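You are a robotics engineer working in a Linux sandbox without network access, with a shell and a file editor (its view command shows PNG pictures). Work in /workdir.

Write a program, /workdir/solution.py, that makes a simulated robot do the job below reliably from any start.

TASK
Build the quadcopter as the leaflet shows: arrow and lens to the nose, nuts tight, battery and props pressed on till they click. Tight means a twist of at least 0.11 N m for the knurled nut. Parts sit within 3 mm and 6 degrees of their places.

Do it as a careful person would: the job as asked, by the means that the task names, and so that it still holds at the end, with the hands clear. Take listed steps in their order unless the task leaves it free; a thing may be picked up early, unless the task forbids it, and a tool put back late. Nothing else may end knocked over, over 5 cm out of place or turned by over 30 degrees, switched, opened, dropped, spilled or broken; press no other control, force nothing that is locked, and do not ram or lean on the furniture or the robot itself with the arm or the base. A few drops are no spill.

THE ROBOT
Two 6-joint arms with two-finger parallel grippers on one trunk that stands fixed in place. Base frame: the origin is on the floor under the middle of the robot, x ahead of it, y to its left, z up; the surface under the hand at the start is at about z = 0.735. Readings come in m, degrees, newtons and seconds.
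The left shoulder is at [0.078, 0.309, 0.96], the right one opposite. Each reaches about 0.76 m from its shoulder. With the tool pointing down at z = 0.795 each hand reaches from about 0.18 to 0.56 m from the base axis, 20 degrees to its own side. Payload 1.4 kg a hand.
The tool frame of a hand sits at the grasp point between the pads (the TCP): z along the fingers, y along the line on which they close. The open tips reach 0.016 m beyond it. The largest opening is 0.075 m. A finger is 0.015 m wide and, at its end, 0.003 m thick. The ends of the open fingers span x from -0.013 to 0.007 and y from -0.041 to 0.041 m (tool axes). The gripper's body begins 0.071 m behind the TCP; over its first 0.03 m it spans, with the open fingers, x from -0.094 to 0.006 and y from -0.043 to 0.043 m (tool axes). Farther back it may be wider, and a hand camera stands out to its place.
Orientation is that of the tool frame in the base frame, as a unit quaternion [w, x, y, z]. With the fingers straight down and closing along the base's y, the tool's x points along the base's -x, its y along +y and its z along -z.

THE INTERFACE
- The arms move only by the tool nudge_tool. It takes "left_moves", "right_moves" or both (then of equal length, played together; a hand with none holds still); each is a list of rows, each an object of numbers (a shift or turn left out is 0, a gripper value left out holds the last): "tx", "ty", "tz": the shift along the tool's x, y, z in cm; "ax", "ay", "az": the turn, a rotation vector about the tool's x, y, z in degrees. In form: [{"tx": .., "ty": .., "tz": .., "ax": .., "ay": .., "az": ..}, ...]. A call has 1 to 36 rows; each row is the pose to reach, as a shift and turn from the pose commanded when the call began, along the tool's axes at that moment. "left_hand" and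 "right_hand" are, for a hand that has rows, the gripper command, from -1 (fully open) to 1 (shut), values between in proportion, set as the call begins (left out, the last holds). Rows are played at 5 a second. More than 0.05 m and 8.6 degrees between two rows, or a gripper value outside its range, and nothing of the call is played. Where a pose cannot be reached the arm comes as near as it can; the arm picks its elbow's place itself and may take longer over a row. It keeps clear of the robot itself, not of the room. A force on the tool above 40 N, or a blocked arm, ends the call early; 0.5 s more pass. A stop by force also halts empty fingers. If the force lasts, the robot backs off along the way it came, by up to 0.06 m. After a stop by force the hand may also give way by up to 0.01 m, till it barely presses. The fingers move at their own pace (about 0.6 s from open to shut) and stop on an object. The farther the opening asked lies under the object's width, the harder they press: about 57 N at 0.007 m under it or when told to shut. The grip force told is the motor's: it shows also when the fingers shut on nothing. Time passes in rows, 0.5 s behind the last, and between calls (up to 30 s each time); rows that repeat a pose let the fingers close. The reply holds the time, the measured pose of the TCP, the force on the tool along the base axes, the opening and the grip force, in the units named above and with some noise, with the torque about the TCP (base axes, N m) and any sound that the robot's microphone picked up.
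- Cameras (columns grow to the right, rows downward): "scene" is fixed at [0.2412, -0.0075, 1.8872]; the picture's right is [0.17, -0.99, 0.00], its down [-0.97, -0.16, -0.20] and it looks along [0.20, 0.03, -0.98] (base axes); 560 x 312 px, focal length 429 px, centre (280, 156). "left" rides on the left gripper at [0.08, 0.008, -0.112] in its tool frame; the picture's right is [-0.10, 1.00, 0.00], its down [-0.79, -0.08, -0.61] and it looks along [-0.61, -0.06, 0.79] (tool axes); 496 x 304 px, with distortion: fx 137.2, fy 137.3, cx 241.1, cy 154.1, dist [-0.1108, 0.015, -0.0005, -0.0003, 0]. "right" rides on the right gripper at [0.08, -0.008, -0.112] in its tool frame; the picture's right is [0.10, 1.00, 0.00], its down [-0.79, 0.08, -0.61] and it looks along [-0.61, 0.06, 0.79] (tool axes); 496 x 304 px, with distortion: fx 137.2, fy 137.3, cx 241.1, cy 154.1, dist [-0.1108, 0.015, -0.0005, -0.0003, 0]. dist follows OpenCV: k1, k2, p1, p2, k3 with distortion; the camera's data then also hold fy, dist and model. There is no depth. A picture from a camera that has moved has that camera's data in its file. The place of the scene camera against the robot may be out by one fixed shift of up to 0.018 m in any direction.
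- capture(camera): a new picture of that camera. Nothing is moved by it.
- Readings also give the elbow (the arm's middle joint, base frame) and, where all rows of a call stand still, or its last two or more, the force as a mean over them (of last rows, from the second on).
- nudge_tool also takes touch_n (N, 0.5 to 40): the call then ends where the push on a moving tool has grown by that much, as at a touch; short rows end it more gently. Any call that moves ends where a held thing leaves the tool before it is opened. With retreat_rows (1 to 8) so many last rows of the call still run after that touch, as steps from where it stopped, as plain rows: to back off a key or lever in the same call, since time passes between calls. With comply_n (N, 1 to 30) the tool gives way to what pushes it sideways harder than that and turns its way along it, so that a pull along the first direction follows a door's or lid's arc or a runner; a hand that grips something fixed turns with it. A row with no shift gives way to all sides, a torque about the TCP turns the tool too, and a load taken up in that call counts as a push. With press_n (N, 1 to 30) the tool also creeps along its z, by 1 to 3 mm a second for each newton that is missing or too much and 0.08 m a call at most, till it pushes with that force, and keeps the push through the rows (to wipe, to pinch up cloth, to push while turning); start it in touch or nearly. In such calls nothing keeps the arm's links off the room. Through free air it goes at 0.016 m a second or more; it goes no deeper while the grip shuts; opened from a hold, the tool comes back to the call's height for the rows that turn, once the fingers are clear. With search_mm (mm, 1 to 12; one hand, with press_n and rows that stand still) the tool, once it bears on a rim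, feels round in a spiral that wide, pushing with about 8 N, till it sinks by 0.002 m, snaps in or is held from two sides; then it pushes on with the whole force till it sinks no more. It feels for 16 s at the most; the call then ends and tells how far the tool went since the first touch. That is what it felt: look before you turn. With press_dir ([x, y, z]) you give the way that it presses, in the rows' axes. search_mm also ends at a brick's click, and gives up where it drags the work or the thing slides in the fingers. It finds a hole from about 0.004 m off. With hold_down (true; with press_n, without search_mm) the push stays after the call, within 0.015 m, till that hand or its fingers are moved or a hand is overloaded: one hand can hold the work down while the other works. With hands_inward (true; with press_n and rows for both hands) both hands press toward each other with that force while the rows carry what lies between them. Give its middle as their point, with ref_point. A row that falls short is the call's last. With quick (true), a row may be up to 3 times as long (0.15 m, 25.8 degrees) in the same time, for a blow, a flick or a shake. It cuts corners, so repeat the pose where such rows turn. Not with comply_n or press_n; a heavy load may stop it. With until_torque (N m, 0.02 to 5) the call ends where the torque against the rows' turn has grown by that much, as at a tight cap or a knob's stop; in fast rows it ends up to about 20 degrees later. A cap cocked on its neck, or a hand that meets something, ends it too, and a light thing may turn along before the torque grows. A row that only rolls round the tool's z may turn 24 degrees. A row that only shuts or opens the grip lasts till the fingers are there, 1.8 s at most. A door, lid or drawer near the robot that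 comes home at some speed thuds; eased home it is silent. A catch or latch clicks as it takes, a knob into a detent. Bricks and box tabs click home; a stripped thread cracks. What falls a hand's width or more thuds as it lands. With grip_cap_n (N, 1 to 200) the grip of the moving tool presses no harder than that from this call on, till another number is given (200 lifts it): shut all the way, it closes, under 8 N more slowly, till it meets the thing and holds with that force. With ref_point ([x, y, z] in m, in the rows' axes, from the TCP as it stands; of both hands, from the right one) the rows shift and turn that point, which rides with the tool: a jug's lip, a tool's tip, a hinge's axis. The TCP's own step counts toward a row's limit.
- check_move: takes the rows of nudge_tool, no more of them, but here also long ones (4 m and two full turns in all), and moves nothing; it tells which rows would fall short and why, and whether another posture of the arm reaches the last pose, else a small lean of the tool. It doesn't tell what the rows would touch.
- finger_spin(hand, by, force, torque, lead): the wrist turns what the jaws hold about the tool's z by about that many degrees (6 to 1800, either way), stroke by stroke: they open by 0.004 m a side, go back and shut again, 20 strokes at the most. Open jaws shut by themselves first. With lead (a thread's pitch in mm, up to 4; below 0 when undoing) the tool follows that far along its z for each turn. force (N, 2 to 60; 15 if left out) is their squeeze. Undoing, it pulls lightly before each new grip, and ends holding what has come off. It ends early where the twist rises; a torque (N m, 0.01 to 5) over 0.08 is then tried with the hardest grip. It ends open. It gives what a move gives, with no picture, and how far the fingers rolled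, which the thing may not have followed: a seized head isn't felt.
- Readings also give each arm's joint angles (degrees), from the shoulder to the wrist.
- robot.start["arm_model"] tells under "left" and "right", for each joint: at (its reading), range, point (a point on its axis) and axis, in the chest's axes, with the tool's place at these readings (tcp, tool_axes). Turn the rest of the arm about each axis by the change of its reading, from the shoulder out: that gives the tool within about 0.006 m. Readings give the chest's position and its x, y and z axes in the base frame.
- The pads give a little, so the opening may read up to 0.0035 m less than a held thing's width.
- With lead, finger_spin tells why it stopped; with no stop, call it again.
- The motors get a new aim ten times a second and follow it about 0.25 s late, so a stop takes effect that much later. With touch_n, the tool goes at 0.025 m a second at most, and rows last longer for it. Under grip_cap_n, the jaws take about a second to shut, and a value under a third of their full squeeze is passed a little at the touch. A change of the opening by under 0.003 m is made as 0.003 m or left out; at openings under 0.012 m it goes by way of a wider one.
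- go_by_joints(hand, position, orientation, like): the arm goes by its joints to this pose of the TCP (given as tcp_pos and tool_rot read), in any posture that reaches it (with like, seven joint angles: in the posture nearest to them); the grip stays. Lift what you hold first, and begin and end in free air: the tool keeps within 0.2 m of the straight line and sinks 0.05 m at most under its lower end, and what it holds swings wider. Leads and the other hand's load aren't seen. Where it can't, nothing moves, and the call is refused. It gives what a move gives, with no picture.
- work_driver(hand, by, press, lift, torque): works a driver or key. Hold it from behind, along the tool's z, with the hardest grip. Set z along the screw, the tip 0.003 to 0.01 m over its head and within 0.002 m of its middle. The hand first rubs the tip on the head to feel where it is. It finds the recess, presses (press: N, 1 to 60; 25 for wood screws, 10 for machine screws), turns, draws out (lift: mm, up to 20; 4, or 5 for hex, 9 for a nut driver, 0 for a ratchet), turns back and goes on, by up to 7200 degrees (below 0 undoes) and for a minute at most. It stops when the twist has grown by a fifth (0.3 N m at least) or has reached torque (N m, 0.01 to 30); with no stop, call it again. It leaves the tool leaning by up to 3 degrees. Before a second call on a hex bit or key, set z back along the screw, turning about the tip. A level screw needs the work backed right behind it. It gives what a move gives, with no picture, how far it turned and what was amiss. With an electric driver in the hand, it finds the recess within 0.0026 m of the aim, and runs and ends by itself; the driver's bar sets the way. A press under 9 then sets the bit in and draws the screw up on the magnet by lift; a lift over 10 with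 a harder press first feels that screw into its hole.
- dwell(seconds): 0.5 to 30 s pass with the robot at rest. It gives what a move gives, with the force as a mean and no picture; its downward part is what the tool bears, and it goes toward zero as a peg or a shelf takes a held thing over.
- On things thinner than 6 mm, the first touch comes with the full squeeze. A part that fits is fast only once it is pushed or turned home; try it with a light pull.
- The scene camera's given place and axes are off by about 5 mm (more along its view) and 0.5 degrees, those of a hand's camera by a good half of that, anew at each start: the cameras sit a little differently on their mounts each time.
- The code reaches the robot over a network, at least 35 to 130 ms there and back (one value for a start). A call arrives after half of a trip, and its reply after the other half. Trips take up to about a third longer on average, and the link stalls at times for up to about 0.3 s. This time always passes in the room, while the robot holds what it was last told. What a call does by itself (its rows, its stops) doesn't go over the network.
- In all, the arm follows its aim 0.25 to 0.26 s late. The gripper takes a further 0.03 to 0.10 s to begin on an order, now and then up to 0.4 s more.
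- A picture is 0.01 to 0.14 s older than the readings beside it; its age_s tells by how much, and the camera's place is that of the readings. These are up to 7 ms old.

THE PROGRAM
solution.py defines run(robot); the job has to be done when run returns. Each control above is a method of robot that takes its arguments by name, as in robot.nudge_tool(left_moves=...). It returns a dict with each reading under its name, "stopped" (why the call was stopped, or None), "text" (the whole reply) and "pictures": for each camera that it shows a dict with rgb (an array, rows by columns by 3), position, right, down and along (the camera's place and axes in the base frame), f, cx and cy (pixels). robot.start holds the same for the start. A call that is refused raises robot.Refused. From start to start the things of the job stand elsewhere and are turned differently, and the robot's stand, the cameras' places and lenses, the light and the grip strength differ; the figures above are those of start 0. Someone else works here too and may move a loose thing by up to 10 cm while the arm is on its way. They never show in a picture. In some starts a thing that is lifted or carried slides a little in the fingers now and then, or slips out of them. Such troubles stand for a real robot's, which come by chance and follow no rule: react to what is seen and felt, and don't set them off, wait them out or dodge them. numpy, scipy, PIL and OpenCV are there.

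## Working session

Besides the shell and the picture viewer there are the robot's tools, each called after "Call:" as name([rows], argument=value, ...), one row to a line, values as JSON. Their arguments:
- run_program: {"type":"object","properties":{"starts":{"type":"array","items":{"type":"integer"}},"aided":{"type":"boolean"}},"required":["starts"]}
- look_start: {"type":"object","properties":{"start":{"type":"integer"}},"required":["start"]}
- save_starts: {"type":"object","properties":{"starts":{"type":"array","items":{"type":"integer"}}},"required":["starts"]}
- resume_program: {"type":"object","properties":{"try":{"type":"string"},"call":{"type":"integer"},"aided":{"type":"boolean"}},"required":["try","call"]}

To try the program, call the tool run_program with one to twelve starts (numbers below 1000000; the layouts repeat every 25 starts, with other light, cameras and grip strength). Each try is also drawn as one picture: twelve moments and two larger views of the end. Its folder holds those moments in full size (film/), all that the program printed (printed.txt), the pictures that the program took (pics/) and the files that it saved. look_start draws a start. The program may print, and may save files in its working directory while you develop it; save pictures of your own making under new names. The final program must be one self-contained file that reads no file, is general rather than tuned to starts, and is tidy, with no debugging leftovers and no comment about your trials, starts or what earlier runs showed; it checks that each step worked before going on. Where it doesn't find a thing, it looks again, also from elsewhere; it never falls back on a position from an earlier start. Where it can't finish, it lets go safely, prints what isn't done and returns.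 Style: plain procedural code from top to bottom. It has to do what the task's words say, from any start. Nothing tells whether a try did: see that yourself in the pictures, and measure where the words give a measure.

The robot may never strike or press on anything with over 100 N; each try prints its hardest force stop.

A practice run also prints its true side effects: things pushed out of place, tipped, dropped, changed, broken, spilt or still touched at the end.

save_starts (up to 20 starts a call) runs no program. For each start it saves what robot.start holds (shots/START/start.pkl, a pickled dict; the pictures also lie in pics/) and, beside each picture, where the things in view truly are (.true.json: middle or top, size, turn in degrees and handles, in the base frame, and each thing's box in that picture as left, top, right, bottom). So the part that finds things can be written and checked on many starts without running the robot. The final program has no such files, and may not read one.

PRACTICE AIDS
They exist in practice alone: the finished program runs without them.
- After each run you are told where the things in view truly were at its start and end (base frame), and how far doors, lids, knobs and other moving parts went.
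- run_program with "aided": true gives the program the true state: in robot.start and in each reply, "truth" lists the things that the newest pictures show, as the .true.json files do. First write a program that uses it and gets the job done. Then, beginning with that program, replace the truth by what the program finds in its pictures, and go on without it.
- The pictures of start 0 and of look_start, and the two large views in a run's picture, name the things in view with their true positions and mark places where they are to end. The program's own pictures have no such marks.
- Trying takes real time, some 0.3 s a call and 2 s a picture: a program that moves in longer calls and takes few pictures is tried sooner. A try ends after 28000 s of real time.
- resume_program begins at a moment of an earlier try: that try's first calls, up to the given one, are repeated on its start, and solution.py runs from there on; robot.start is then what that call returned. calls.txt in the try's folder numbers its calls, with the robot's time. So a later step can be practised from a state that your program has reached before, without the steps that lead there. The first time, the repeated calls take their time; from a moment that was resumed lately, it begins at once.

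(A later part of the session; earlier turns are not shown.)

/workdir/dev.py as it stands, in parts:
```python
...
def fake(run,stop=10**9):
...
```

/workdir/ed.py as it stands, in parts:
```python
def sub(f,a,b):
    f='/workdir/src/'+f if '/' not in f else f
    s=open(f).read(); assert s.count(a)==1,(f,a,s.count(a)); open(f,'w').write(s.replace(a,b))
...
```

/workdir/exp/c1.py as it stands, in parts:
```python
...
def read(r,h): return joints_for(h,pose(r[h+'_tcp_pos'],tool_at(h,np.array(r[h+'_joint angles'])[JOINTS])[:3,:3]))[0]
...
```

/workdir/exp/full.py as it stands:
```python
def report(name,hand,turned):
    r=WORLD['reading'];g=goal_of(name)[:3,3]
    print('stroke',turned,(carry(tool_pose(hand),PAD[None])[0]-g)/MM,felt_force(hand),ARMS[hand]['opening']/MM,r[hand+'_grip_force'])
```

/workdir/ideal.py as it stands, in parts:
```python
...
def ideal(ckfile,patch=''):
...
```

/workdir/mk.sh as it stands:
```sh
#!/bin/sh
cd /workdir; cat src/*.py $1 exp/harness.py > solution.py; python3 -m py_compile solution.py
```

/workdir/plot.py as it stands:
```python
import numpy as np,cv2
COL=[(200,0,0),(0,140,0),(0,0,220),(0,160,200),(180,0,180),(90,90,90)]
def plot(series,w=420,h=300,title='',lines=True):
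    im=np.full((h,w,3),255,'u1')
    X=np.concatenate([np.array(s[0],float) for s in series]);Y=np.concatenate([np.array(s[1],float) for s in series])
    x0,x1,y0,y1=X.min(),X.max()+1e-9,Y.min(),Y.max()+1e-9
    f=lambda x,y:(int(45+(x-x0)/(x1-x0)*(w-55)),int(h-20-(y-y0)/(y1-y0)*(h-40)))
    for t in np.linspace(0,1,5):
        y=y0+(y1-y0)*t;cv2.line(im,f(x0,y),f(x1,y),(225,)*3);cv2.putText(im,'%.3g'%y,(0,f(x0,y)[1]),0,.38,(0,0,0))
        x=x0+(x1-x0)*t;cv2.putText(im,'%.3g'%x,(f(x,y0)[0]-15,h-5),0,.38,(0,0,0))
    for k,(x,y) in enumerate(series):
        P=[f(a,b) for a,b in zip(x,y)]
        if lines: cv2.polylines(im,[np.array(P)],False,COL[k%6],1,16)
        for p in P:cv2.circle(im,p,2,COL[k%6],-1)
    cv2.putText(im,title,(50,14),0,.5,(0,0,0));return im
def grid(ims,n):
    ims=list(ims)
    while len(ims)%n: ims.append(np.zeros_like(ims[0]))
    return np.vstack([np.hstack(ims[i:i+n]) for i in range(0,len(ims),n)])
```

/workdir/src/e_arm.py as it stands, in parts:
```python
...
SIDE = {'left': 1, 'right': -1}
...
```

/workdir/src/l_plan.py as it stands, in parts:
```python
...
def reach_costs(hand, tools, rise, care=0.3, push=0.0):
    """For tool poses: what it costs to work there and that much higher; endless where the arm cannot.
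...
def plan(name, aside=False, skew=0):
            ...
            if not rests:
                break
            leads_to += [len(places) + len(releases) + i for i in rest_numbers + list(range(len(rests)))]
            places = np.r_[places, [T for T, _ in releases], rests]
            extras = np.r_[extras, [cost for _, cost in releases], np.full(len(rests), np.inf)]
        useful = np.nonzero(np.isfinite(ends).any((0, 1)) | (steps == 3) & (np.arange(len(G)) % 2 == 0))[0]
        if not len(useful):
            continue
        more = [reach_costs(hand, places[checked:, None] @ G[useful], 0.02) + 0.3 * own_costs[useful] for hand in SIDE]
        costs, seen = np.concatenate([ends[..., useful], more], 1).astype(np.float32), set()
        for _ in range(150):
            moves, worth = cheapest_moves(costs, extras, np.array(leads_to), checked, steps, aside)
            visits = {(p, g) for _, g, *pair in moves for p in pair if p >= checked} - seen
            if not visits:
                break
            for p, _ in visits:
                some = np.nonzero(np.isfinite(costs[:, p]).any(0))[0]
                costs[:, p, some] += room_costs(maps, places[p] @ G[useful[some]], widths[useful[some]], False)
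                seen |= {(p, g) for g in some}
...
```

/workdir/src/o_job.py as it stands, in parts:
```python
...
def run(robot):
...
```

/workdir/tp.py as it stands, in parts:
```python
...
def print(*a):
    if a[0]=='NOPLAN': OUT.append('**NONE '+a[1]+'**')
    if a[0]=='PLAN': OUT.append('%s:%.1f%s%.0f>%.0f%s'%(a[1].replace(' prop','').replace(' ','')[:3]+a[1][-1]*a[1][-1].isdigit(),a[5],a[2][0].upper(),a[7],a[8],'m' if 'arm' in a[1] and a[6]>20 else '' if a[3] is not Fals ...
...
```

```bash
cd /workdir && cat src/m_skill.py src/n_fix.py src/o_job.py; cat exp/harness.py
```

```text
# ---------------------------------------------------------------- taking and setting down

def above(hand, T, height):
    return risen(hand, readings_for(hand, T), height)


def descend(hand, T, start, end):
    """Goes over to the upright line through the tool pose T and down it, between two heights above T."""
    heights_passed = np.linspace(start, end, 2 + int(abs(start - end) / 0.006))
    first = 3 if tool_pose(hand)[2, 3] - T[2, 3] < start - 0.002 else 1
    return follow(hand, [above(hand, T, h) for h in np.r_[[start] * first, heights_passed[1:]]])


def turn_wrist(hand, step):
    """Turns some joints by small angles, each with a run-up from its higher side, and leaves the others at rest."""
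    q, raising = ARMS[hand]['q'], np.where(joint_slopes(hand, ARMS[hand]['q'])[2] < 0, -1, 1)
    run_up = np.where(step != 0, step + 1.5 * raising, 0)
    return follow(hand, [q + run_up] * 2 + list(np.linspace(q + run_up, q + step, 4)[1:]))


def turn_shoulder(hand, rise, firmness=0.0):
    """Raises or lowers the hand by the shoulder alone, with that many degrees to spare against friction."""
    q = ARMS[hand]['q']
    step = np.eye(6)[1] * (rise / joint_slopes(hand, q)[2, 1] - np.sign(rise) * firmness)
    return follow(hand, list(np.linspace(q, q + step, 3 + int(abs(step[1]) / 0.3))[1:]))


def joint_steps(hand, now, goal):
    """The turns of shoulder and wrist that bring a pose riding with the tool to the goal's place and heading.

    Also gives how many mm each of these turns makes up for.
    """
    stand, q = WORLD['stand'], ARMS[hand]['q']
    J = both(stand[:3, :3]) @ joint_slopes(hand, q + angle_errors(hand, q), carry(inverse(stand), now[None, :3, 3])[0])
    rows, joints, step = [0, 1, 2, 5], [1, 3, 4, 5], np.zeros(6)
    step[joints] = np.linalg.solve(J[np.ix_(rows, joints)], twist_between(now, goal)[rows])
    return step, abs(step) * np.r_[0, 0, 0, np.linalg.norm(J[:2, 3:5], axis=0) / MM, 0.7]


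def widest_gap(maps, T, width):
    """By how much more than a part's width the jaws can open at a tool pose."""
    shut = min(headroom(maps, T, width + 5 * MM, 1), 0)
    return next((mm for mm in (16, 12, 9, 7) if width + mm * MM <= OPEN
                 and headroom(maps, T, width + mm * MM, 2) > shut - 0.001), 5) * MM


def is_there(name, view):
    """Whether a close view shows the part as it is believed to lie; if it clearly lies otherwise, that is noted.

    Glare can hide much of a part, so less is asked of the view each time that the part had to be found again.
    """
    thing = THINGS[name]
    kind, T = thing['kind'], thing['T']
    count, share, _ = view['fits'].get(name, (0, 0, 0))
    found = poses_at(name, carry(T, ANCHOR[kind][None])[0] * [1, 1, 0], [view], 0.012, heights([name]))
    mine = likeness(name, T, [view])[1]
    print('there?', count, share, mine, [(s, lean(F), gap_between(F, T)) for s, F in found[:1]])
    if found and found[0][0] > max(mine + 0.06, 0.35):
        note_lying(name, found[0][1])
        thing['known'] = take_in(view['hand'], view, [name], 0.6)[1] > 0.6
        return False
    thing['known'] = share > 0.5 - 0.12 * thing.get('doubted', 0)
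    thing['doubted'] = 0 if thing['known'] else thing.get('doubted', 0) + 1
    return thing['known']


def is_held(name):
    """Whether the jaws are still as wide as the part; if not, it is lost."""
    thing = THINGS[name]
    if thing['hand'] and ARMS[thing['hand']]['opening'] < min(thing['width'] - 0.0045, 0.01):
        print(name, 'is not between the fingers')
        hand_over(name, None)
        thing['known'] = False
    return bool(thing['hand'])


def take(name, move):
    """Takes a part with the planned grasp; tells whether it is held that way."""
    hand, grasp, skew, width = move['hand'], move['grasp'], move['skew'], skew_width(move['width'], move['skew'])
    thing, maps = THINGS[name], terrain([name])
    aim = skewed(thing['T'] @ grasp, skew)
    gap = widest_gap(maps, aim, width)
    if not travel(hand, above(hand, aim, 0.06), **{hand + '_hand': grip_value(width + gap)}):
        return False
    view = look(hand)
    if not is_there(name, view):
        return False
    descend(hand, skewed(thing['T'] @ grasp, skew), 0.055, 0.02)
    if look(hand)['fits'][name][1] < 0.55 * view['fits'][name][1]:
        thing['known'] = False
        return False
    aim = skewed(thing['T'] @ grasp, skew)
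    low = headroom(maps, aim, width, 1) < 0.0016
    descend(hand, aim, 0.016, -0.002 * low)
    for _ in range(3):
        miss = twist_between(tool_pose(hand), aim)
        print('down', miss * TW, felt_force(hand), 'gap', gap / MM, ARMS[hand]['q'])
        if np.hypot(*miss[:2]) < 0.003 and -0.0017 < miss[2] < 0.002:
            break
        descend(hand, shifted(aim, miss[:3] * 0.5), 0.008, -0.002 * low)
    set_jaws(hand, 0, grip_cap_n=10)
    play(hand, [ARMS[hand]['command']] * 2, grip_cap_n=200, **{hand + '_hand': 1})
    thing['T'] = aim @ inverse(grasp)
    loosen(thing['slot'], spreads(0, (0, 0, skew / 4)))
    hand_over(name, hand)
    thing.update({'width': move['width'], 'just taken': True})
    middle = carry(thing['T'] @ grasp, PAD[None])[0]
    loosen_about(name, PAD, spreads((.3, 3, .3), (1.5, .7, 1.5)))
    A = np.zeros((1, UNKNOWNS))
    A[0, thing['slot']:thing['slot'] + 6] = lever(thing['T'][:3, 3], middle)[1]
    learn(A, -middle[1:2], [0.0002])
    follow(hand, rising(hand, ARMS[hand]['q'], 0.035))
    if not is_held(name):
        return False
    before = thing['T']
    fit = look(hand)['fits'][name]
    print('lifted', fit, twist_between(before, thing['T']) * TW, ARMS[hand]['opening'] / MM, gap_between(inverse(thing['T']), grasp))
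    return fit[1] > 0.5 and np.less(gap_between(inverse(thing['T']), grasp), 5).all()


def let_go(name, rise=0.05):
    """Opens the jaws, goes straight up and takes a picture of the part."""
    thing = THINGS[name]
    hand = thing['hand']
    set_jaws(hand, thing['width'] + widest_gap(terrain(), tool_pose(hand), thing['width']))
    hand_over(name, None)
    loosen(thing['slot'], spreads(1, 1.5))
    follow(hand, rising(hand, ARMS[hand]['q'], rise, 8))
    return hand


def set_down(name, T):
    """Sets a held part down at a free place and notes how it has come to lie."""
    thing = THINGS[name]
    hand, aim = thing['hand'], T @ inverse(thing['T'])
    if travel(hand, above(hand, aim, 0.025)) and is_held(name):
        descend(hand, aim, 0.022, -0.002)
        let_go(name, 0.06)
        note_lying(name, rested(thing['kind'], thing['T'], heights([name])))
        loosen(thing['slot'], spreads((1.5, 1.5, 0), (0, 0, 3)))
        is_there(name, look(hand))


# ---------------------------------------------------------------- fitting a held part

# Where to try, in turn: along the camera's view, which is the least sure way, and across it.
TRIES = np.array([(0, 0), (-1.1, 0), (1.1, 0), (0, 0), (-.6, 1), (-.6, -1), (-2.3, 0), (2.3, 0), (.8, 1), (.8, -1)]) * MM
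# Half the length and width of what first bears on the studs or the cradle (mm).
FEET = {**dict.fromkeys(KIT, (0, 0)), 'clamp': (STUD, STUD), 'deck': (STUD, STUD), 'driver': (POST, POST),
        'autopilot': (POST, POST), 'camera': (10, 10), 'battery': (14, 16)}


def pushing(hand, point, force):
    """By how much the joints' commands must lead for the tool to push a point with that force."""
    stand = WORLD['stand']
    J = joint_slopes(hand, ARMS[hand]['q'], carry(inverse(stand), point[None])[0])[:3]
    return np.degrees(J.T @ (force @ stand[:3, :3])) / STIFFNESS


def goal_of(name, mm=0.0):
    """The pose in which a part is to end, or so far above it."""
    return shifted(seat_now(THINGS[name]['kind'], THINGS[name]['seat']), mm * MM * UP)


def height_over(name, goal):
    return place_of(name)[2, 3] - goal[2, 3]


def aim_at(name, top):
    """From just above, sets the wrist so that the shoulder alone will lower a held part through the pose top."""
    hand, lag = THINGS[name]['hand'], np.zeros(6)
    for i in range(8):
        step, worth = joint_steps(hand, place_of(name), top)
        if height_over(name, top) < 0.0025:
            turn_shoulder(hand, 0.005 - height_over(name, top), 0.15 * i)
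        elif worth.max() < 0.4 + 0.05 * i:
            break
        else:
            wanted, moving = ARMS[hand]['q'] + step, worth > 0.3
            turn_wrist(hand, (step + lag) * moving)
            lag += 0.4 * (wanted - ARMS[hand]['q']) * moving
    print('  tuned', i, worth[3:], twist_between(top, place_of(name)) * TW)


def slide_down(name, patience):
    """Lowers a part that has entered toward its seat, shaking it so many times at a place where it sticks."""
    hand, stuck = THINGS[name]['hand'], 0
    while stuck <= patience and is_held(name):
        goal = goal_of(name)
        height = height_over(name, goal)
        if height < (0.0018 if stuck else 0.001):
            return
        shake = spun((1, 0, 0), 90 * stuck)[:3, 3] * (stuck > 0)
        aim = goal @ pose(shake, turn(2, 1.5 * (-1) ** stuck * (stuck > 0))) @ inverse(THINGS[name]['T'])
        descend(hand, aim, height - 0.002, max(height - 0.012, -0.003) - 0.001 * stuck)
        print('   down', twist_between(goal, place_of(name)) * TW, felt_force(hand))
        stuck = 0 if height_over(name, goal) < height - 0.002 else stuck + 1


def note_blocked(name, top):
    """A held part that cannot be lowered lies with its lowest corner on what it should enter."""
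    T, (x, y) = place_of(name), FEET[THINGS[name]['kind']]
    corner = min(carry(T, np.array([(*p, 0) for p in oblong(-x, x, -y, y)]) * MM), key=lambda p: p[2])
    if abs(top[2, 3] - corner[2]) < 0.004:
        learn((lever(T[:3, 3], corner) @ thing_slopes(name))[2:3], [top[2, 3] - corner[2]], [0.0007])


def hover_over(name, depth):
    """Brings a held part to just above where it enters its seat, with a look on the way; tells whether it is still held."""
    thing = THINGS[name]
    hand = thing['hand']
    if travel(hand, above(hand, goal_of(name, depth) @ inverse(thing['T']), 0.025)) and is_held(name):
        fits = look(hand)['fits']
        print('over', fits[name], fits['board'], twist_between(goal_of(name, depth), place_of(name)) * TW, ARMS[hand]['q'])
        descend(hand, goal_of(name, depth) @ inverse(thing['T']), 0.022, 0.006)
        return is_held(name)
    return False


def insert(name):
    """Brings a held part over its seat and into it, trying round about if need be; tells whether it has entered."""
    hand, depth = THINGS[name]['hand'], SEATS[THINGS[name]['kind']][2]
    if not hover_over(name, depth):
        return False
    for offset in TRIES:
        view, top = look(hand), goal_of(name, depth)
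        print(' seen', view['fits'][name], view['fits']['board'], offset)
        aim_at(name, shifted(top, turn(2, heading(top[:3, 3] - view['T'][:3, 3]))[:, :2] @ offset))
        for firmness in (0.3, 0.8):
            turn_shoulder(hand, -height_over(name, top) - 0.005, firmness)
            print('  dipped', twist_between(top, place_of(name)) * TW, felt_force(hand))
            if not is_held(name) or height_over(name, top) < -0.003:
                return is_held(name)
        note_blocked(name, top)
        turn_shoulder(hand, 0.005 - height_over(name, top), 0.1)
    return False


def press(name, forces):
    """Pushes a held part straight down, harder each time, till it clicks, and eases off."""
    hand, clicks = THINGS[name]['hand'], WORLD['clicks']
    arm = ARMS[hand]
    for force in forces:
        between = (readings_for(hand, goal_of(name) @ inverse(THINGS[name]['T'])) + arm['q']) / 2
        command = between + SLACK + pushing(hand, carry(tool_pose(hand), PAD[None])[0], -force * UP)
        played = play(hand, list(np.linspace(arm['command'], command, 5)[1:]) + [command] * 2)
        miss = twist_between(goal_of(name), place_of(name))
        print('  pressed', force, miss * TW, felt_force(hand), arm['opening'] / MM)
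        if WORLD['clicks'] > clicks or not played or np.hypot(*miss[:2]) > 0.015 or not is_held(name):
            break
    for rows in (5, 3):
        play(hand, np.linspace(arm['command'], arm['q'] + SLACK, rows)[1:])
    print('  eased', twist_between(goal_of(name), place_of(name)) * TW, felt_force(hand))


# ---------------------------------------------------------------- screwing a nut down

NUT_WIDTH, NUT_TRAVEL, FIRM_TWIST = 0.0165, 2100, 0.15


def best_swing(name):
    """A hand, and its tool poses for the widest clockwise swing round a nut that stands on its stud."""
    maps, options = terrain([name]), []
    centres = pose(goal_of(name)[:3, 3], turn(2, np.arange(180, -181, -5.0)))
    for tilt in range(0, 61, 5):
        R = turn(1, -tilt) @ DOWN
        grasp = pose(-R @ PAD, R)
        tools = centres @ shifted(grasp, (0.0035 - carry(grasp, TIP_CORNERS)[:, 2].min()) * UP)
        free = headroom(maps, tools, NUT_WIDTH, 1) > -0.001
        for hand in SIDE:
            q = readings_for(hand, tools)
            good = np.r_[False, free & (spare(q) > 5) & (q[:, 2] > 42), False]
            for first, end in np.nonzero(np.diff(good))[0].reshape(-1, 2):
                if end - first > 5:
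                    options.append((560 / (end - first - 1) + 0.5 * tilt, hand, tools[first:end]))
    return min(options, key=lambda option: option[0], default=(0, None, None))[1:]


def nearest_row(hand, tools):
    return int(np.einsum('nij,ij->n', tools[:, :3, :3], tool_pose(hand)[:3, :3]).argmax())


def swing(hand, tools, opening, every, **options):
    """Sets the jaws and swings along tool poses from the nearest one on, by every so many; gives the degrees turned."""
    first, last = nearest_row(hand, tools), len(tools) - 1
    rows = np.linspace(first, last, 2 + int((last - first) / every))[1:].round().astype(int)
    commands = commands_along(hand, [readings_for(hand, T) for T in tools[rows]])[0]
    play(hand, commands, **{hand + '_hand': grip_value(opening)}, **options)
    return 5 * (nearest_row(hand, tools) - first)


def reach_round(name):
    """Puts open jaws round a nut on its stud, ready for a stroke; gives the hand and the stroke's tool poses."""
    hand, tools = best_swing(name)
    if hand is None or not travel(hand, above(hand, tools[0], 0.035), **{hand + '_hand': grip_value(0.024)}):
        return None, None
    centre = goal_of(name)[:3, 3]
    fits = look(hand)['fits']
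    tools = shifted(tools, goal_of(name)[:3, 3] - centre)
    descend(hand, tools[0], 0.03, 0.001)
    print('round', hand, len(tools) * 5 - 5, 180 - lean(tools[0]), twist_between(tools[0], tool_pose(hand)) * TW, fits['board'])
    return hand, tools


def screw_down(name):
    """Spins a nut down with a light grip, then turns it with the hardest one till it resists at two headings.

    Tells whether it is tight; a nut that is not on its stud counts as lost.
    """
    thing, (hand, tools) = THINGS[name], reach_round(name)
    if hand is None:
        return False
    back, resisted, missed, most = shifted(tools[::-1], 0.001 * UP), 0, 0, max(thing['turned'], NUT_TRAVEL) + 1000
    for _ in range(100):
        if thing['turned'] < NUT_TRAVEL - 5 * len(tools):
            turned, stop = swing(hand, tools, NUT_WIDTH - 0.003, 3.4, quick=True), 0
        else:
            set_jaws(hand, 0)
            turned = swing(hand, tools, 0, 1.4, until_torque=FIRM_TWIST)
            stop = 'torque' in WORLD['stopped']
            resisted = (resisted + 1 if turned < 40 else 1) * stop
        gripped = WORLD['reading'][hand + '_grip_force'] > 4 and ARMS[hand]['opening'] > 0.011
        thing['turned'] += turned * gripped
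        missed = 0 if gripped else missed + 1
        report(name, hand, thing['turned'])
        if resisted > 1 or missed > 2 or thing['turned'] > most:
            break
        if stop and nearest_row(hand, tools) < 10:
            swing(hand, back[::-1][:min(17, len(tools) * 2 // 3)], 0.024, 3.4, quick=True)
        else:
            swing(hand, back, 0.024, 3.4, quick=True)
    set_jaws(hand, 0.024)
    follow(hand, rising(hand, ARMS[hand]['q'], 0.045, 8))
    jostle(0.7, 1.5)
    put(name, goal_of(name), spreads((1, 1, 2), .3))
    is_seated(name, look(hand))
    thing['known'] = thing['turned'] > 360
    return resisted > 1 and missed == 0


# ---------------------------------------------------------------- the job

def is_seated(name, view):
    """Whether the view shows the part in its seat."""
    count, share, _ = view['fits'].get(name, (0, 0, 0))
    miss = twist_between(goal_of(name), THINGS[name]['T'])
    print('seated?', count, share, miss * TW)
    miss[5] *= SEATS[THINGS[name]['kind']][1] > 15
    return share > 0.45 and np.linalg.norm(miss[:3]) < 0.0026 and np.linalg.norm(miss[3:]) < np.radians(5)


def note_fitted(name, fast=True):
    """Takes a part to be in its seat from now on."""
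    thing = THINGS[name]
    carrier = carrier_of(thing['kind'], thing['seat'])
    A = thing_slopes(name) - lever(THINGS[carrier]['T'][:3, 3], thing['T'][:3, 3]) @ thing_slopes(carrier)
    learn(A[:5], twist_between(thing['T'], goal_of(name))[:5], spreads((.4, .4, .3), .5)[:5])
    thing.update(placed=True, fast=fast)


def fasten(name):
    """Brings a held part into its seat and makes it fast there; if that works, it is noted as fitted."""
    thing, clicks = THINGS[name], WORLD['clicks']
    kind = thing['kind']
    if not insert(name):
        return
    slide_down(name, 0 if kind in CLIPPED or kind == 'nut' else 4)
    if is_held(name) and kind in CLIPPED and WORLD['clicks'] == clicks:
        press(name, (10, 16, 21, 26, 31, 36))
    elif is_held(name) and kind != 'nut' and height_over(name, goal_of(name)) > 0.002:
        press(name, (6,))
    if not is_held(name):
        return
    hand = let_go(name)
    jostle(0.4, 0.5)
    if kind == 'nut':
        thing['turned'] = 0
        tight = screw_down(name) or thing['known'] and screw_down(name)
        if thing['known']:
            note_fitted(name, tight)
    elif is_seated(name, look(hand)) and kind not in CLIPPED or kind in CLIPPED and WORLD['clicks'] > clicks:
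        note_fitted(name)


def fit(name, aside=False):
    """Takes a part and fits it to a seat, or only sets it aside; tells whether that has been done."""
    thing, anew, looked_again = THINGS[name], False, False
    for attempt in range(12):
        if not thing['known'] and not find_again(name):
            break
        move = plan(name, aside or anew and bool(thing['hand']))
        for skew in (25, -25, 38, -38):
            if move is None and not thing['hand']:
                move = plan(name, True, skew)
        if move is None:
            print('NOPLAN', name, thing['hand'])
            if thing['hand']:
                put_down_anywhere(name)
            elif looked_again:
                break
            else:
                thing['known'], looked_again = False, True
            continue
        print('PLAN', name, move['hand'], move['seat'] is not None and move['seat'][:2, 3] / MM, move['steps'] + move['skew'] * 100, move['cost'], move['width'] / MM,
              180 - lean(place_of(name) @ move['grasp']), 180 - lean(move['to'] @ move['grasp']))
        anew, thing['seat'] = False, move['seat']
        if not thing['hand'] and not take(name, move):
            continue
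        if move['seat'] is None:
            set_down(name, move['to'])
            if aside and not thing['hand'] and name not in in_the_way():
                return True
        else:
            fasten(name)
            if thing['placed']:
                return True
            anew = True
    if thing['hand']:
        put_down_anywhere(name)
    return False


def put_down_anywhere(name):
    """Sets a held part down on the nearest free ground, turned as it is."""
    hand, T, maps = THINGS[name]['hand'], place_of(name), terrain()
    T = shifted(T, -carry(T, SKIN[THINGS[name]['kind']])[:, 2].min() * UP)
    steps = np.mgrid[-0.3:0.3:0.02, -0.4:0.4:0.02, 0:1].reshape(3, -1).T
    for step in steps[np.argsort(np.linalg.norm(steps, axis=1))]:
        there = shifted(T, step)
        tool, under = there @ inverse(THINGS[name]['T']), height_at(maps[8], carry(there, SKIN[THINGS[name]['kind']]))
        if not under.any() and spare(readings_for(hand, tool)) > 3 and headroom(maps, tool, THINGS[name]['width']) > -0.01:
            return set_down(name, there)


def in_the_way():
    """The loose parts that lie where the motor arms come to be."""
    return [name for name, thing in THINGS.items() if thing['known'] and not thing['placed']
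            and height_at(FROM_SITE, carry(thing['T'], SKIN[thing['kind']])).min() < 14]


STEPS = ['arm'] * 4 + ['clamp', 'driver', 'camera', 'autopilot', 'deck'] + ['nut'] * 4 + ['battery'] + [
    'green prop', 'orange prop'] * 2


def build():
    """Goes through the leaflet's steps in their order, as long as each one works."""
    for kind in STEPS[sum(thing['placed'] for thing in THINGS.values()) - 1:]:
        name = min((name for name, thing in THINGS.items() if thing['kind'] == kind and not thing['placed']),
                   key=lambda name: name not in in_the_way())
        mark(name)
        for other in in_the_way() if kind == 'arm' else []:
            if other != name:
                fit(other, aside=True)
        if not fit(name):
            return


def run(robot):
    if not resumed(robot):
        begin_belief(robot.start)
        begin_arms(robot)
        if not find_board():
            print('Not done: the project board was not found, so nothing was built.')
            return
        find_parts(survey())
        print('missing', [name for name, thing in THINGS.items() if not thing['known']])
        for name, thing in THINGS.items():
            if not thing['known']:
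                find_again(name)
    build()
    mark('end')
    for hand in SIDE:
        travel(hand, PARKED)
    undone = [name for name, thing in THINGS.items() if name != 'frame' and not thing.get('fast')]
    print('Not done: ' + ', '.join(undone) + '.' if undone else 'The quadcopter is built.')


# ======== development harness
import pickle, time, traceback, types, builtins, glob, os
_LOG = []
_T0 = time.time()
_BASE = [0]
TW = np.array([1e3] * 3 + [57.3] * 3)
def _short(x):
    if isinstance(x, (np.ndarray, tuple, list)): return '(' + ' '.join(_short(v) for v in x) + ')'
    return ('%.0f' if abs(x) > 20 else '%.1f' if abs(x) > 1 else '%.2f') % x if isinstance(x, (float, np.floating)) else str(x)
def print(*a, **k):
    open('out.txt', 'a').write('[%d] ' % (len(_LOG) + _BASE[0]) + ' '.join(map(_short, a)) + '\n')
def _pack(r):
    r = dict(r)
    if r.get('pictures'):
        r['pictures'] = {c: {**p, 'rgb': cv2.imencode('.png', p['rgb'])[1]} for c, p in r['pictures'].items()}
    return r
def _proxy(robot):
    def wrap(name):
        def call(**kw):
            t0 = time.time()
            try: r = getattr(robot, name)(**kw)
            except robot.Refused as e:
                _LOG.append((name, kw, str(e))); raise
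            _LOG.append((name, kw, {**_pack(r), 'real': time.time() - t0}))
            for line in r.get('text', '').splitlines():
                if name != 'capture' and not line.startswith(('left_', 'right_', 'time_s', 'chest', 'stops so', 'left joints', 'right joints', 'truth')): print('TEXT', line[:170])
            return r
        return call
    return types.SimpleNamespace(start=robot.start, Refused=robot.Refused, **{n: wrap(n) for n in
        ('nudge_tool', 'capture', 'go_by_joints', 'check_move', 'finger_spin', 'dwell')})
def _key(r): return np.r_[r['time_s'] / 1000, r['left_tcp_pos'], r['right_tcp_pos']]
def mark(tag):
    if _LOG and _LOG[-1][0] == 'capture': note_reading(WORLD['robot'].dwell(seconds=.5))
    n = len(_LOG) + _BASE[0]
    things = {k: {a: b for a, b in t.items() if a != 'tops'} for k, t in THINGS.items()}
    pickle.dump((_key(WORLD['reading']), n, {k: v for k, v in WORLD.items() if k not in ('robot', 'bare', 'views', 'reading')}, ARMS, things), open('ck%d.pkl' % n, 'wb'))
    print('MARK', tag, 't=%.0f real=%.0f' % (WORLD['reading']['time_s'], time.time() - _T0))
def resumed(robot):
    if robot.start['time_s'] < 1: return False
    cks = [(np.abs(pickle.load(open(f, 'rb'))[0] - _key(robot.start)).max(), f) for f in glob.glob('/workdir/runs/*/ck*.pkl')]
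    d, f = min(cks); _, n, W, A, T = pickle.load(open(f, 'rb'))
    WORLD.update({'clicks': 0, **W}, robot=robot, views=[]); ARMS.update(A); THINGS.update(T); _BASE[0] = n
    note_reading(robot.start); print('RESUMED', f, d * 1e3); open('from.txt', 'w').write(f)
    return True
_run = run
def run(robot):
    np.set_printoptions(precision=2, suppress=True, linewidth=200)
    try: _run(_proxy(robot))
    except Exception: print(traceback.format_exc()); builtins.print(traceback.format_exc()[-600:])
    finally:
        pickle.dump((_pack(robot.start), _LOG), open('log.pkl', 'wb'))
        print('real %.0f s cpu %.0f s' % (time.time() - _T0, time.process_time()))
```

```bash
cd /workdir && ./mk.sh exp/full.py && (time timeout 550 python3 ideal.py runs/018_start47/ck39.pkl 2>&1 | tail -30); cat ideal.py; cat dry.py
```

```text
[409] lifted (50 0.90 0) (0.00 0.00 0.00 0.00 0.00 0.00) 15.0 (1.0 0.00)
[414] PLAN green prop 2 left (95 95) 1 4.1 14.4 50 40
[418] down (0.05 0.07 2.0 0.01 -0.02 0.02) (0.00 0.00 0.00) gap 16.0 (55 60 74 18.6 132 47)
[419] down (0.05 0.07 1.0 0.02 -0.02 0.02) (0.00 0.00 0.00) gap 16.0 (55 60 74 18.7 132 47)
[422] lifted (50 0.90 0) (0.00 0.00 0.00 0.00 0.00 0.00) 15.0 (1.0 0.04)
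[424] over (50 0.90 0) (50 0.90 0) (-0.26 -0.14 25 -0.00 -0.00 -0.00) (-1.6 57 72 43 51 103)
[425]  seen (50 0.90 0) (50 0.90 0) (0.00 0.00)
[426]   tuned 1 (0.01 0.01 0.00) (2.3 0.02 6.6 0.02 -0.69 -0.00)
[427]   dipped (-2.9 -0.04 -7.9 -0.03 0.98 0.00) (0.00 0.00 0.00)
[428]   pressed 10 (-32 20 -60 8.6 8.5 1.3) (0.00 0.00 0.00) 15.0
[430]   eased (-32 20 -60 8.6 8.5 1.3) (0.00 0.00 0.00)
[432] MARK orange prop 2 t=1257 real=75
[432] PLAN orange prop 2 right False 2 6.3 20.0 2.2 0.99
[436] down (0.01 -0.01 2.0 -0.00 -0.00 -0.00) (0.00 0.00 0.00) gap 16.0 (-2.9 16.7 143 17.8 90 -72)
[437] down (0.01 -0.01 1.0 -0.00 -0.00 -0.00) (0.00 0.00 0.00) gap 16.0 (-2.9 16.5 143 18.1 90 -72)
[440] lifted (50 0.90 0) (0.00 0.00 0.00 0.00 0.00 0.00) 15.0 (1.0 0.00)
[444] PLAN orange prop 2 right (95 -95) 1 4.4 14.4 40 50
[447] down (-0.00 0.00 2.0 0.00 -0.00 0.00) (0.00 0.00 0.00) gap 16.0 (41 42 124 19.2 128 -83)
[448] down (-0.00 0.00 1.0 0.00 -0.00 0.00) (0.00 0.00 0.00) gap 16.0 (41 42 124 19.4 128 -83)
[451] lifted (50 0.90 0) (0.00 0.00 0.00 0.00 0.00 0.00) 15.0 (1.0 0.00)
[452] over (50 0.90 0) (50 0.90 0) (-0.16 -0.14 25 0.01 -0.02 0.00) (25 45 89 -2.9 72 -14.7)
[453]  seen (50 0.90 0) (50 0.90 0) (0.00 0.00)
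[454]   tuned 1 (0.03 0.00 0.00) (2.1 0.99 7.8 0.28 -0.59 -0.00)
[455]   dipped (-2.4 -1.1 -8.1 -0.42 0.88 0.00) (0.00 0.00 0.00)
[456]   pressed 10 (-61 -32 -71 -7.2 14.2 -1.1) (0.00 0.00 0.00) 15.0
[458]   eased (-61 -32 -71 -7.2 14.2 -1.1) (0.00 0.00 0.00)
[460] MARK end t=1331 real=87
[462] The quadcopter is built.
[462] real 87 s cpu 92 s

# runs solution.py from a checkpoint on an ideal kinematic robot with stubbed vision, to catch exceptions
import sys,os
exec(open('/workdir/dev.py').read())
def ideal(ckfile,patch=''):
    os.makedirs('/tmp/dry',exist_ok=True);os.chdir('/tmp/dry')
    if os.path.exists('out.txt'): os.remove('out.txt')
    g={};exec(open('/workdir/solution.py').read(),g)
    key,n,W,A,T=pickle.load(open(ckfile,'rb'));S={h:dict(T=tool_at(h,A[h]['command']),o=A[h]['opening'],g=-1) for h in SIDE};t=[key[0]*1000]
    def reply(**k):
        r={'time_s':t[0],'stopped':None,'text':'',**k}
        for h in SIDE:
            q=joints_for(h,S[h]['T'])-SLACK;X=tool_at(h,q)
            r.update({h+'_tcp_pos':X[:3,3],h+'_joint angles':np.insert(q,2,0),h+'_opening':S[h]['o'],h+'_wrist_force':np.zeros(3),h+'_ft_torque':np.zeros(3),h+'_grip_force':9.})
        return r
    def nudge_tool(**k):
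        for h in SIDE:
            if h+'_moves' in k:
                rows=k[h+'_moves'];assert len(rows)<=36
                Ts=[np.eye(4)]+[pose(np.array([m['tx'],m['ty'],m['tz']])/100,Rotation.from_rotvec([m['ax'],m['ay'],m['az']],degrees=True).as_matrix()) for m in rows]
                for a,b in zip(Ts,Ts[1:]): assert np.less(gap_between(a,b),np.array([50,8.6])*(3 if k.get('quick') else 1)).all(),gap_between(a,b)
                S[h]['T']=S[h]['T']@Ts[-1];t[0]+=.2*len(rows)+.6
                if h+'_hand' in k: S[h]['o']=max(.0375*(1-k[h+'_hand']),.015)
        if 'until_torque' in k:
            h='left' if 'left_moves' in k else 'right';S[h]['T']=S[h]['T']@inverse(Ts[-1])@Ts[1];return reply(stopped='torque')
        return reply(heard='snap' if abs(np.array(list(rows[-1].values()))[:3]).max()>1 and len(rows)==6 else None)
    def go(hand,position,orientation,like):
        w,x,y,z=orientation;S[hand]['T']=pose(position,Rotation.from_quat([x,y,z,w]).as_matrix());return reply()
    robot=types.SimpleNamespace(start=reply(),Refused=Refused,nudge_tool=nudge_tool,go_by_joints=go,capture=lambda camera:reply(),dwell=lambda seconds:reply(),check_move=None,finger_spin=None)
    exec('''
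import collections
def look(hand): return {'fits':collections.defaultdict(lambda:(50,.9,0),{n:(50,.9,0) for n in THINGS}),'T':camera_pose(hand),'hand':hand}
def is_there(n,v): return True
def is_seated(*a): return True
def begin_arms(robot):
    WORLD['robot']=robot
    for a in ARMS.values(): a['friction']=np.zeros(6)
_res=resumed
def resumed(robot):
    _,n,W,A,T=pickle.load(open(CK,'rb'));WORLD.update({'clicks':0,**W},robot=robot,views=[]);ARMS.update(A);THINGS.update(T);THINGS['frame']['seat']=np.eye(4);begin_arms(robot);note_reading(robot.start);return True
LOAD_FRICTION=LOAD_FRICTION*0
''',g);g['CK']=ckfile;exec(patch,g)
    g['run'](robot);return open('out.txt').read()
if __name__=='__main__': print(ideal(os.path.abspath(sys.argv[1])))
# runs the current solution.py against an old log (open loop) to catch exceptions
import sys,os
exec(open('/workdir/dev.py').read())
os.makedirs('/tmp/dry',exist_ok=True);os.chdir('/tmp/dry')
if os.path.exists('out.txt'): os.remove('out.txt')
g={};exec(open('/workdir/solution.py').read(),g)
if len(sys.argv)>2: exec(sys.argv[2],g)
g['run'](fake(sys.argv[1]));print(open('out.txt').read()[-2500:])
real	1m27.944s
user	1m26.082s
sys	0m6.507s
```

```bash
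cd /workdir && cat > /tmp/mem.py <<'E'
import resource,subprocess,sys
subprocess.run(sys.argv[1:],stdout=subprocess.DEVNULL)
print(resource.getrusage(resource.RUSAGE_CHILDREN).ru_maxrss/1024,'MB')
E
(time timeout 500 python3 /tmp/mem.py python3 dry.py 018_start28) 2>&1 | tail -5; tail -5 /tmp/dry/out.txt; cat /sys/fs/cgroup/memory.max /sys/fs/cgroup/cpu.max 2>/dev/null; tail -2 runs/018_start*/out.txt; df -h /workdir; du -sh runs
```

```text
867.765625 MB

real	0m26.184s
user	0m28.962s
sys	0m1.195s
  File "<string>", line 2180, in call
  File "<string>", line 43, in call
End: diverged at 54: dwell logged, nudge_tool asked

[54] real 25 s cpu 30 s
Filesystem      Size  Used Avail Use% Mounted on
/dev/vda        252G  2.5G   79G   4% /
803M	runstail: option used in invalid context -- 2
```

```bash
cd /workdir && (time timeout 500 python3 /tmp/mem.py python3 ideal.py runs/018_start47/ck39.pkl) 2>&1 | tail -5
```

```text
799.015625 MB

real	1m34.376s
user	1m30.014s
sys	0m6.991s
```

```bash
cd /workdir && for r in 018_start28 018_start31 018_start47; do tail -n 1 runs/$r/out.txt; done; cat dev.py | head -80; free -m; cat > /tmp/m2.py <<'E'
import resource,tracemalloc,os,sys
os.chdir('/tmp/dry')
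g={};exec(open('/workdir/solution.py').read(),g)
print('import',resource.getrusage(resource.RUSAGE_SELF).ru_maxrss/1024)
E
python3 /tmp/m2.py
```

```text
[244] real 627 s cpu 55 s
[664] real 3474 s cpu 69 s
[311] real 1008 s cpu 42 s
import pickle,json,time,sys,os,glob
for f in sorted(glob.glob('/workdir/src/*.py')): exec(compile(open(f).read(),f,'exec'))
from plot import grid,plot
np.set_printoptions(precision=2,suppress=True,linewidth=200)
def show(fn,im): cv2.imwrite(fn,np.ascontiguousarray(im[:,:,::-1]))
def zoom(view,P,size,n=480,pts=(),g=.6):
    P=np.array(P,float);C=view['T'][:3,3];a=unit(P-C);r=unit(np.cross(a,[1e-3,0,1]));d=np.cross(a,r);s=size/n
    u,v=np.meshgrid(np.arange(n)-n/2,np.arange(n)-n/2)
    uv=project(view,P+u[...,None]*r*s+v[...,None]*d*s).astype('f4')
    im=(255*np.clip(cv2.remap(view['image'],uv[...,0],uv[...,1],cv2.INTER_CUBIC)*.7,0,1)**g).astype('u1')
    for px,col in pts:
        if not len(px): continue
        R=rays_through(view,px);R=R[R@a>.1];X=R*(np.linalg.norm(P-C)/(R@a))[:,None]
        for x,y in zip(X@r/s+n/2,X@d/s+n/2):
            if 0<x<n and 0<y<n: cv2.circle(im,(int(x*8),int(y*8)),7,col,-1,16,3)
    return im
def outline(view,scene=None):
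    sc=list((scene or view['scene']).values());s=outline_samples(view,sc,[i for i in range(len(sc)) if i!=1])
    return s['pixel'] if s else np.zeros((0,2))
def over(view,P=None,size=.12,n=480,scene=None,text=''):
    px=outline(view,scene)
    if P is not None: im=zoom(view,P,size,n,[(px,(255,0,0))])
    else:
        k=n/304;im=cv2.resize((255*np.clip(view['image']*.7,0,1)**.6).astype('u1'),None,fx=k,fy=k,interpolation=cv2.INTER_CUBIC)
        for x,y in (px+.5)*k-.5: cv2.circle(im,(int(x*8),int(y*8)),6,(255,0,0),-1,16,3)
    cv2.putText(im,str(text),(4,16),0,.5,(255,255,0),1);return im
TW=np.array([1e3]*3+[57.3]*3)
import types
def unpack(r):
    if isinstance(r,str): return r
    r=dict(r)
    if r.get('pictures'): r['pictures']={c:{**p,'rgb':cv2.imdecode(p['rgb'],1)} for c,p in r['pictures'].items()}
    return r
class Refused(Exception): pass
class End(Exception): pass
POS=[0]
def fake(run,stop=10**9):
    start,log=pickle.load(open(glob.glob(f'/workdir/runs/{run}/log.pkl')[0],'rb'))[:2];POS[0]=0
    def wrap(name):
        def call(**kw):
            if POS[0]>=min(len(log),stop): raise End('end')
            n,k,r=log[POS[0]]
            if n!=name: raise End(f'diverged at {POS[0]}: {n} logged, {name} asked')
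            POS[0]+=1
            if isinstance(r,str): raise Refused(r)
            return unpack(r)
        return call
    return types.SimpleNamespace(start=unpack(start),Refused=Refused,log=log,**{n:wrap(n) for n in('nudge_tool','capture','go_by_joints','check_move','finger_spin','dwell')})
def pics(run,calls,crop=(0,304,100,400),k=1.5,fn='v/a.png',per=4):
    log=fake(run).log;ims=[];base=base_of(run)
    for c in calls:
        while log[c-1-base][0]!='capture': c+=1
        p=list(log[c-1-base][2]['pictures'].values())[0]
        im=cv2.resize(cv2.imdecode(p['rgb'],1)[crop[0]:crop[1],crop[2]:crop[3]],None,fx=k,fy=k,interpolation=cv2.INTER_CUBIC)
        cv2.putText(im,str(c),(4,16),0,.5,(255,255,0),1);ims.append(im)
    while len(ims)%min(per,len(ims)): ims.append(ims[0]*0)
    show(fn,np.vstack([np.hstack(ims[i:i+per]) for i in range(0,len(ims),per)]))
def replay(run,stop):
    """re-run that try's own solution.py on its log up to a call; gives its globals"""
    src=open(f'/workdir/runs/{run}/solution.py').read().split('# ======== development harness')[0]
    g={'print':lambda *a,**k:None,'TW':TW};exec(src,g)
    try: g['run'](fake(run,stop))
    except End as e: print(e)
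    for k in('WORLD','ARMS','THINGS'): globals()[k].clear();globals()[k].update(g[k])
    return g
def rerun(run,stop=10**9,patch=''):
    """that try's own solution (with its harness, prints off) on its log; patch may wrap functions"""
    d=glob.glob(f'/workdir/runs/{run}')[0];os.makedirs('/tmp/dry',exist_ok=True);cwd=os.getcwd();os.chdir('/tmp/dry')
    g={};exec(open(d+'/solution.py').read(),g);g.update(print=lambda *a,**k:None,say=print,POS=POS);exec(patch,g)
    try: g['_run'](g['_proxy'](fake(run,stop)))
    except End as e: print(e)
    os.chdir(cwd)
    for k in('WORLD','ARMS','THINGS'): globals()[k].clear();globals()[k].update(g[k])
    return g
def trace(run):
    """per call: hand, all row commands (joint angles), measured q"""
    r=fake(run);cmd={};out={}
    for i,(n,k,rep) in enumerate(r.log):
        if isinstance(rep,str) or n=='capture': continue
        for h in SIDE:
               total        used        free      shared  buff/cache   available
Mem:            3984         312        3554          13         340        3672
Swap:              0           0           0
import 129.609375
```

```bash
cd /workdir && cat > /tmp/m3.py <<'E'
import tracemalloc,sys,os
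sys.argv=['x']
exec(open('/workdir/ideal.py').read().split("if __name__")[0])
patch='''
import tracemalloc,resource
tracemalloc.start()
PK={}
def _w(n):
    f=globals()[n]
    def h(*a,**k):
        b=tracemalloc.get_traced_memory()[0];tracemalloc.reset_peak();r=f(*a,**k);p=(tracemalloc.get_traced_memory()[1]-b)/1e6
        if p>PK.get(n,20)*1.2: PK[n]=p;builtins.print(n,round(p),round(b/1e6),resource.getrusage(resource.RUSAGE_SELF).ru_maxrss//1024)
        return r
    globals()[n]=h
for n in 'reach_costs room_costs free_spots cheapest_moves grasps_for terrain best_swing viewing_angles top_heights'.split(): _w(n)
'''
ideal('/workdir/runs/018_start47/ck39.pkl',patch)
E
timeout 550 python3 /tmp/m3.py
cat > /tmp/m4.py <<'E'
import tracemalloc,sys,os
exec(open('/workdir/dev.py').read())
os.chdir('/tmp/dry')
g={};exec(open('/workdir/solution.py').read(),g)
exec('''
import tracemalloc,resource
tracemalloc.start()
PK={}
def _w(n):
    f=globals()[n]
    def h(*a,**k):
        b=tracemalloc.get_traced_memory()[0];tracemalloc.reset_peak();r=f(*a,**k);p=(tracemalloc.get_traced_memory()[1]-b)/1e6
        if p>PK.get(n,20)*1.2: PK[n]=p;builtins.print(n,round(p),round(b/1e6),resource.getrusage(resource.RUSAGE_SELF).ru_maxrss//1024)
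        return r
    globals()[n]=h
for n in 'match cast likely_spots best_start reach_costs room_costs free_spots cheapest_moves grasps_for terrain best_swing viewing_angles'.split(): _w(n)
''',g)
g['run'](fake('018_start28'))
E
echo; timeout 200 python3 /tmp/m4.py 2>&1 | grep -v File | head -30
```

```text
terrain 44 0 180
room_costs 30 35 191
reach_costs 288 214 617
cheapest_moves 57 70 628
cheapest_moves 108 82 782
room_costs 38 34 782
best_swing 38 10 782
room_costs 59 40 782
reach_costs 490 163 782

terrain 38 26 179
match 48 30 202
reach_costs 99 122 343
reach_costs 301 295 715
cheapest_moves 59 144 727
room_costs 25 144 727
cheapest_moves 110 156 871
Traceback (most recent call last):
End: diverged at 54: dwell logged, nudge_tool asked
```

```bash
cd /workdir && cat ed.py && python3 - <<'E'
from ed import *
sub('l_plan',"""        more = [reach_costs(hand, places[checked:, None] @ G[useful], 0.02) + 0.3 * own_costs[useful] for hand in SIDE]
        costs, seen = np.concatenate([ends[..., useful], more], 1).astype(np.float32), set()
""","""        more = [[reach_costs(hand, some[:, None] @ G[useful], 0.02) + 0.3 * own_costs[useful] for hand in SIDE]
                for some in np.array_split(places[checked:], 30)]
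        costs, seen = np.concatenate([ends[..., useful]] + more, 1, dtype=np.float32), set()
""")
E
./mk.sh exp/full.py; (time timeout 500 python3 /tmp/mem.py python3 ideal.py runs/018_start47/ck39.pkl) 2>&1 | tail -5; tail -n 3 /tmp/dry/out.txt;  (time timeout 500 python3 /tmp/mem.py python3 dry.py 018_start28) 2>&1 | tail -5
```

```text
def sub(f,a,b):
    f='/workdir/src/'+f if '/' not in f else f
    s=open(f).read(); assert s.count(a)==1,(f,a,s.count(a)); open(f,'w').write(s.replace(a,b))
def func(f,name,new):
    """replace a whole top-level function"""
    import re
    f='/workdir/src/'+f if '/' not in f else f
    s=open(f).read();m=re.search(r'^def %s\(.*?(?=^\S|\Z)'%name,s.replace('\n)','\n )'),re.S|re.M)
    i=s.index('def %s('%name);j=i+1
    m=re.search(r'\n\n\n(?=\S)',s[i:]);j=i+m.start()+1 if m else len(s)
    open(f,'w').write(s[:i]+new.strip('\n')+'\n'+s[j:] if new.strip() else s[:i]+s[j+2:])
798.890625 MB

real	1m23.329s
user	1m21.819s
sys	0m6.480s
[460] MARK end t=1331 real=82
[462] The quadcopter is built.
[462] real 82 s cpu 88 s
868.03515625 MB

real	0m25.198s
user	0m27.968s
sys	0m1.157sTraceback (most recent call last):
  File "<stdin>", line 2, in <module>
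  File "/workdir/ed.py", line 3, in sub
    s=open(f).read(); assert s.count(a)==1,(f,a,s.count(a)); open(f,'w').write(s.replace(a,b))
      ~~~~^^^
FileNotFoundError: [Errno 2] No such file or directory: '/workdir/src/l_plan'
```

```bash
cd /workdir && python3 - <<'E'
from ed import *
sub('l_plan.py',"""        more = [reach_costs(hand, places[checked:, None] @ G[useful], 0.02) + 0.3 * own_costs[useful] for hand in SIDE]
        costs, seen = np.concatenate([ends[..., useful], more], 1).astype(np.float32), set()
""","""        more = [[reach_costs(hand, some[:, None] @ G[useful], 0.02) + 0.3 * own_costs[useful] for hand in SIDE]
                for some in np.array_split(places[checked:], 30)]
        costs, seen = np.concatenate([ends[..., useful]] + more, 1, dtype=np.float32), set()
""")
E
./mk.sh exp/full.py; (time timeout 500 python3 /tmp/mem.py python3 ideal.py runs/018_start47/ck39.pkl) 2>&1 | tail -5; tail -n 3 /tmp/dry/out.txt;  (time timeout 500 python3 /tmp/mem.py python3 dry.py 018_start28) 2>&1 | tail -5
```

```text
347.17578125 MB

real	1m19.120s
user	1m21.640s
sys	0m2.309s
[460] MARK end t=1331 real=78
[462] The quadcopter is built.
[462] real 78 s cpu 84 s
418.89453125 MB

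real	0m24.960s
user	0m28.183s
sys	0m0.429s
```

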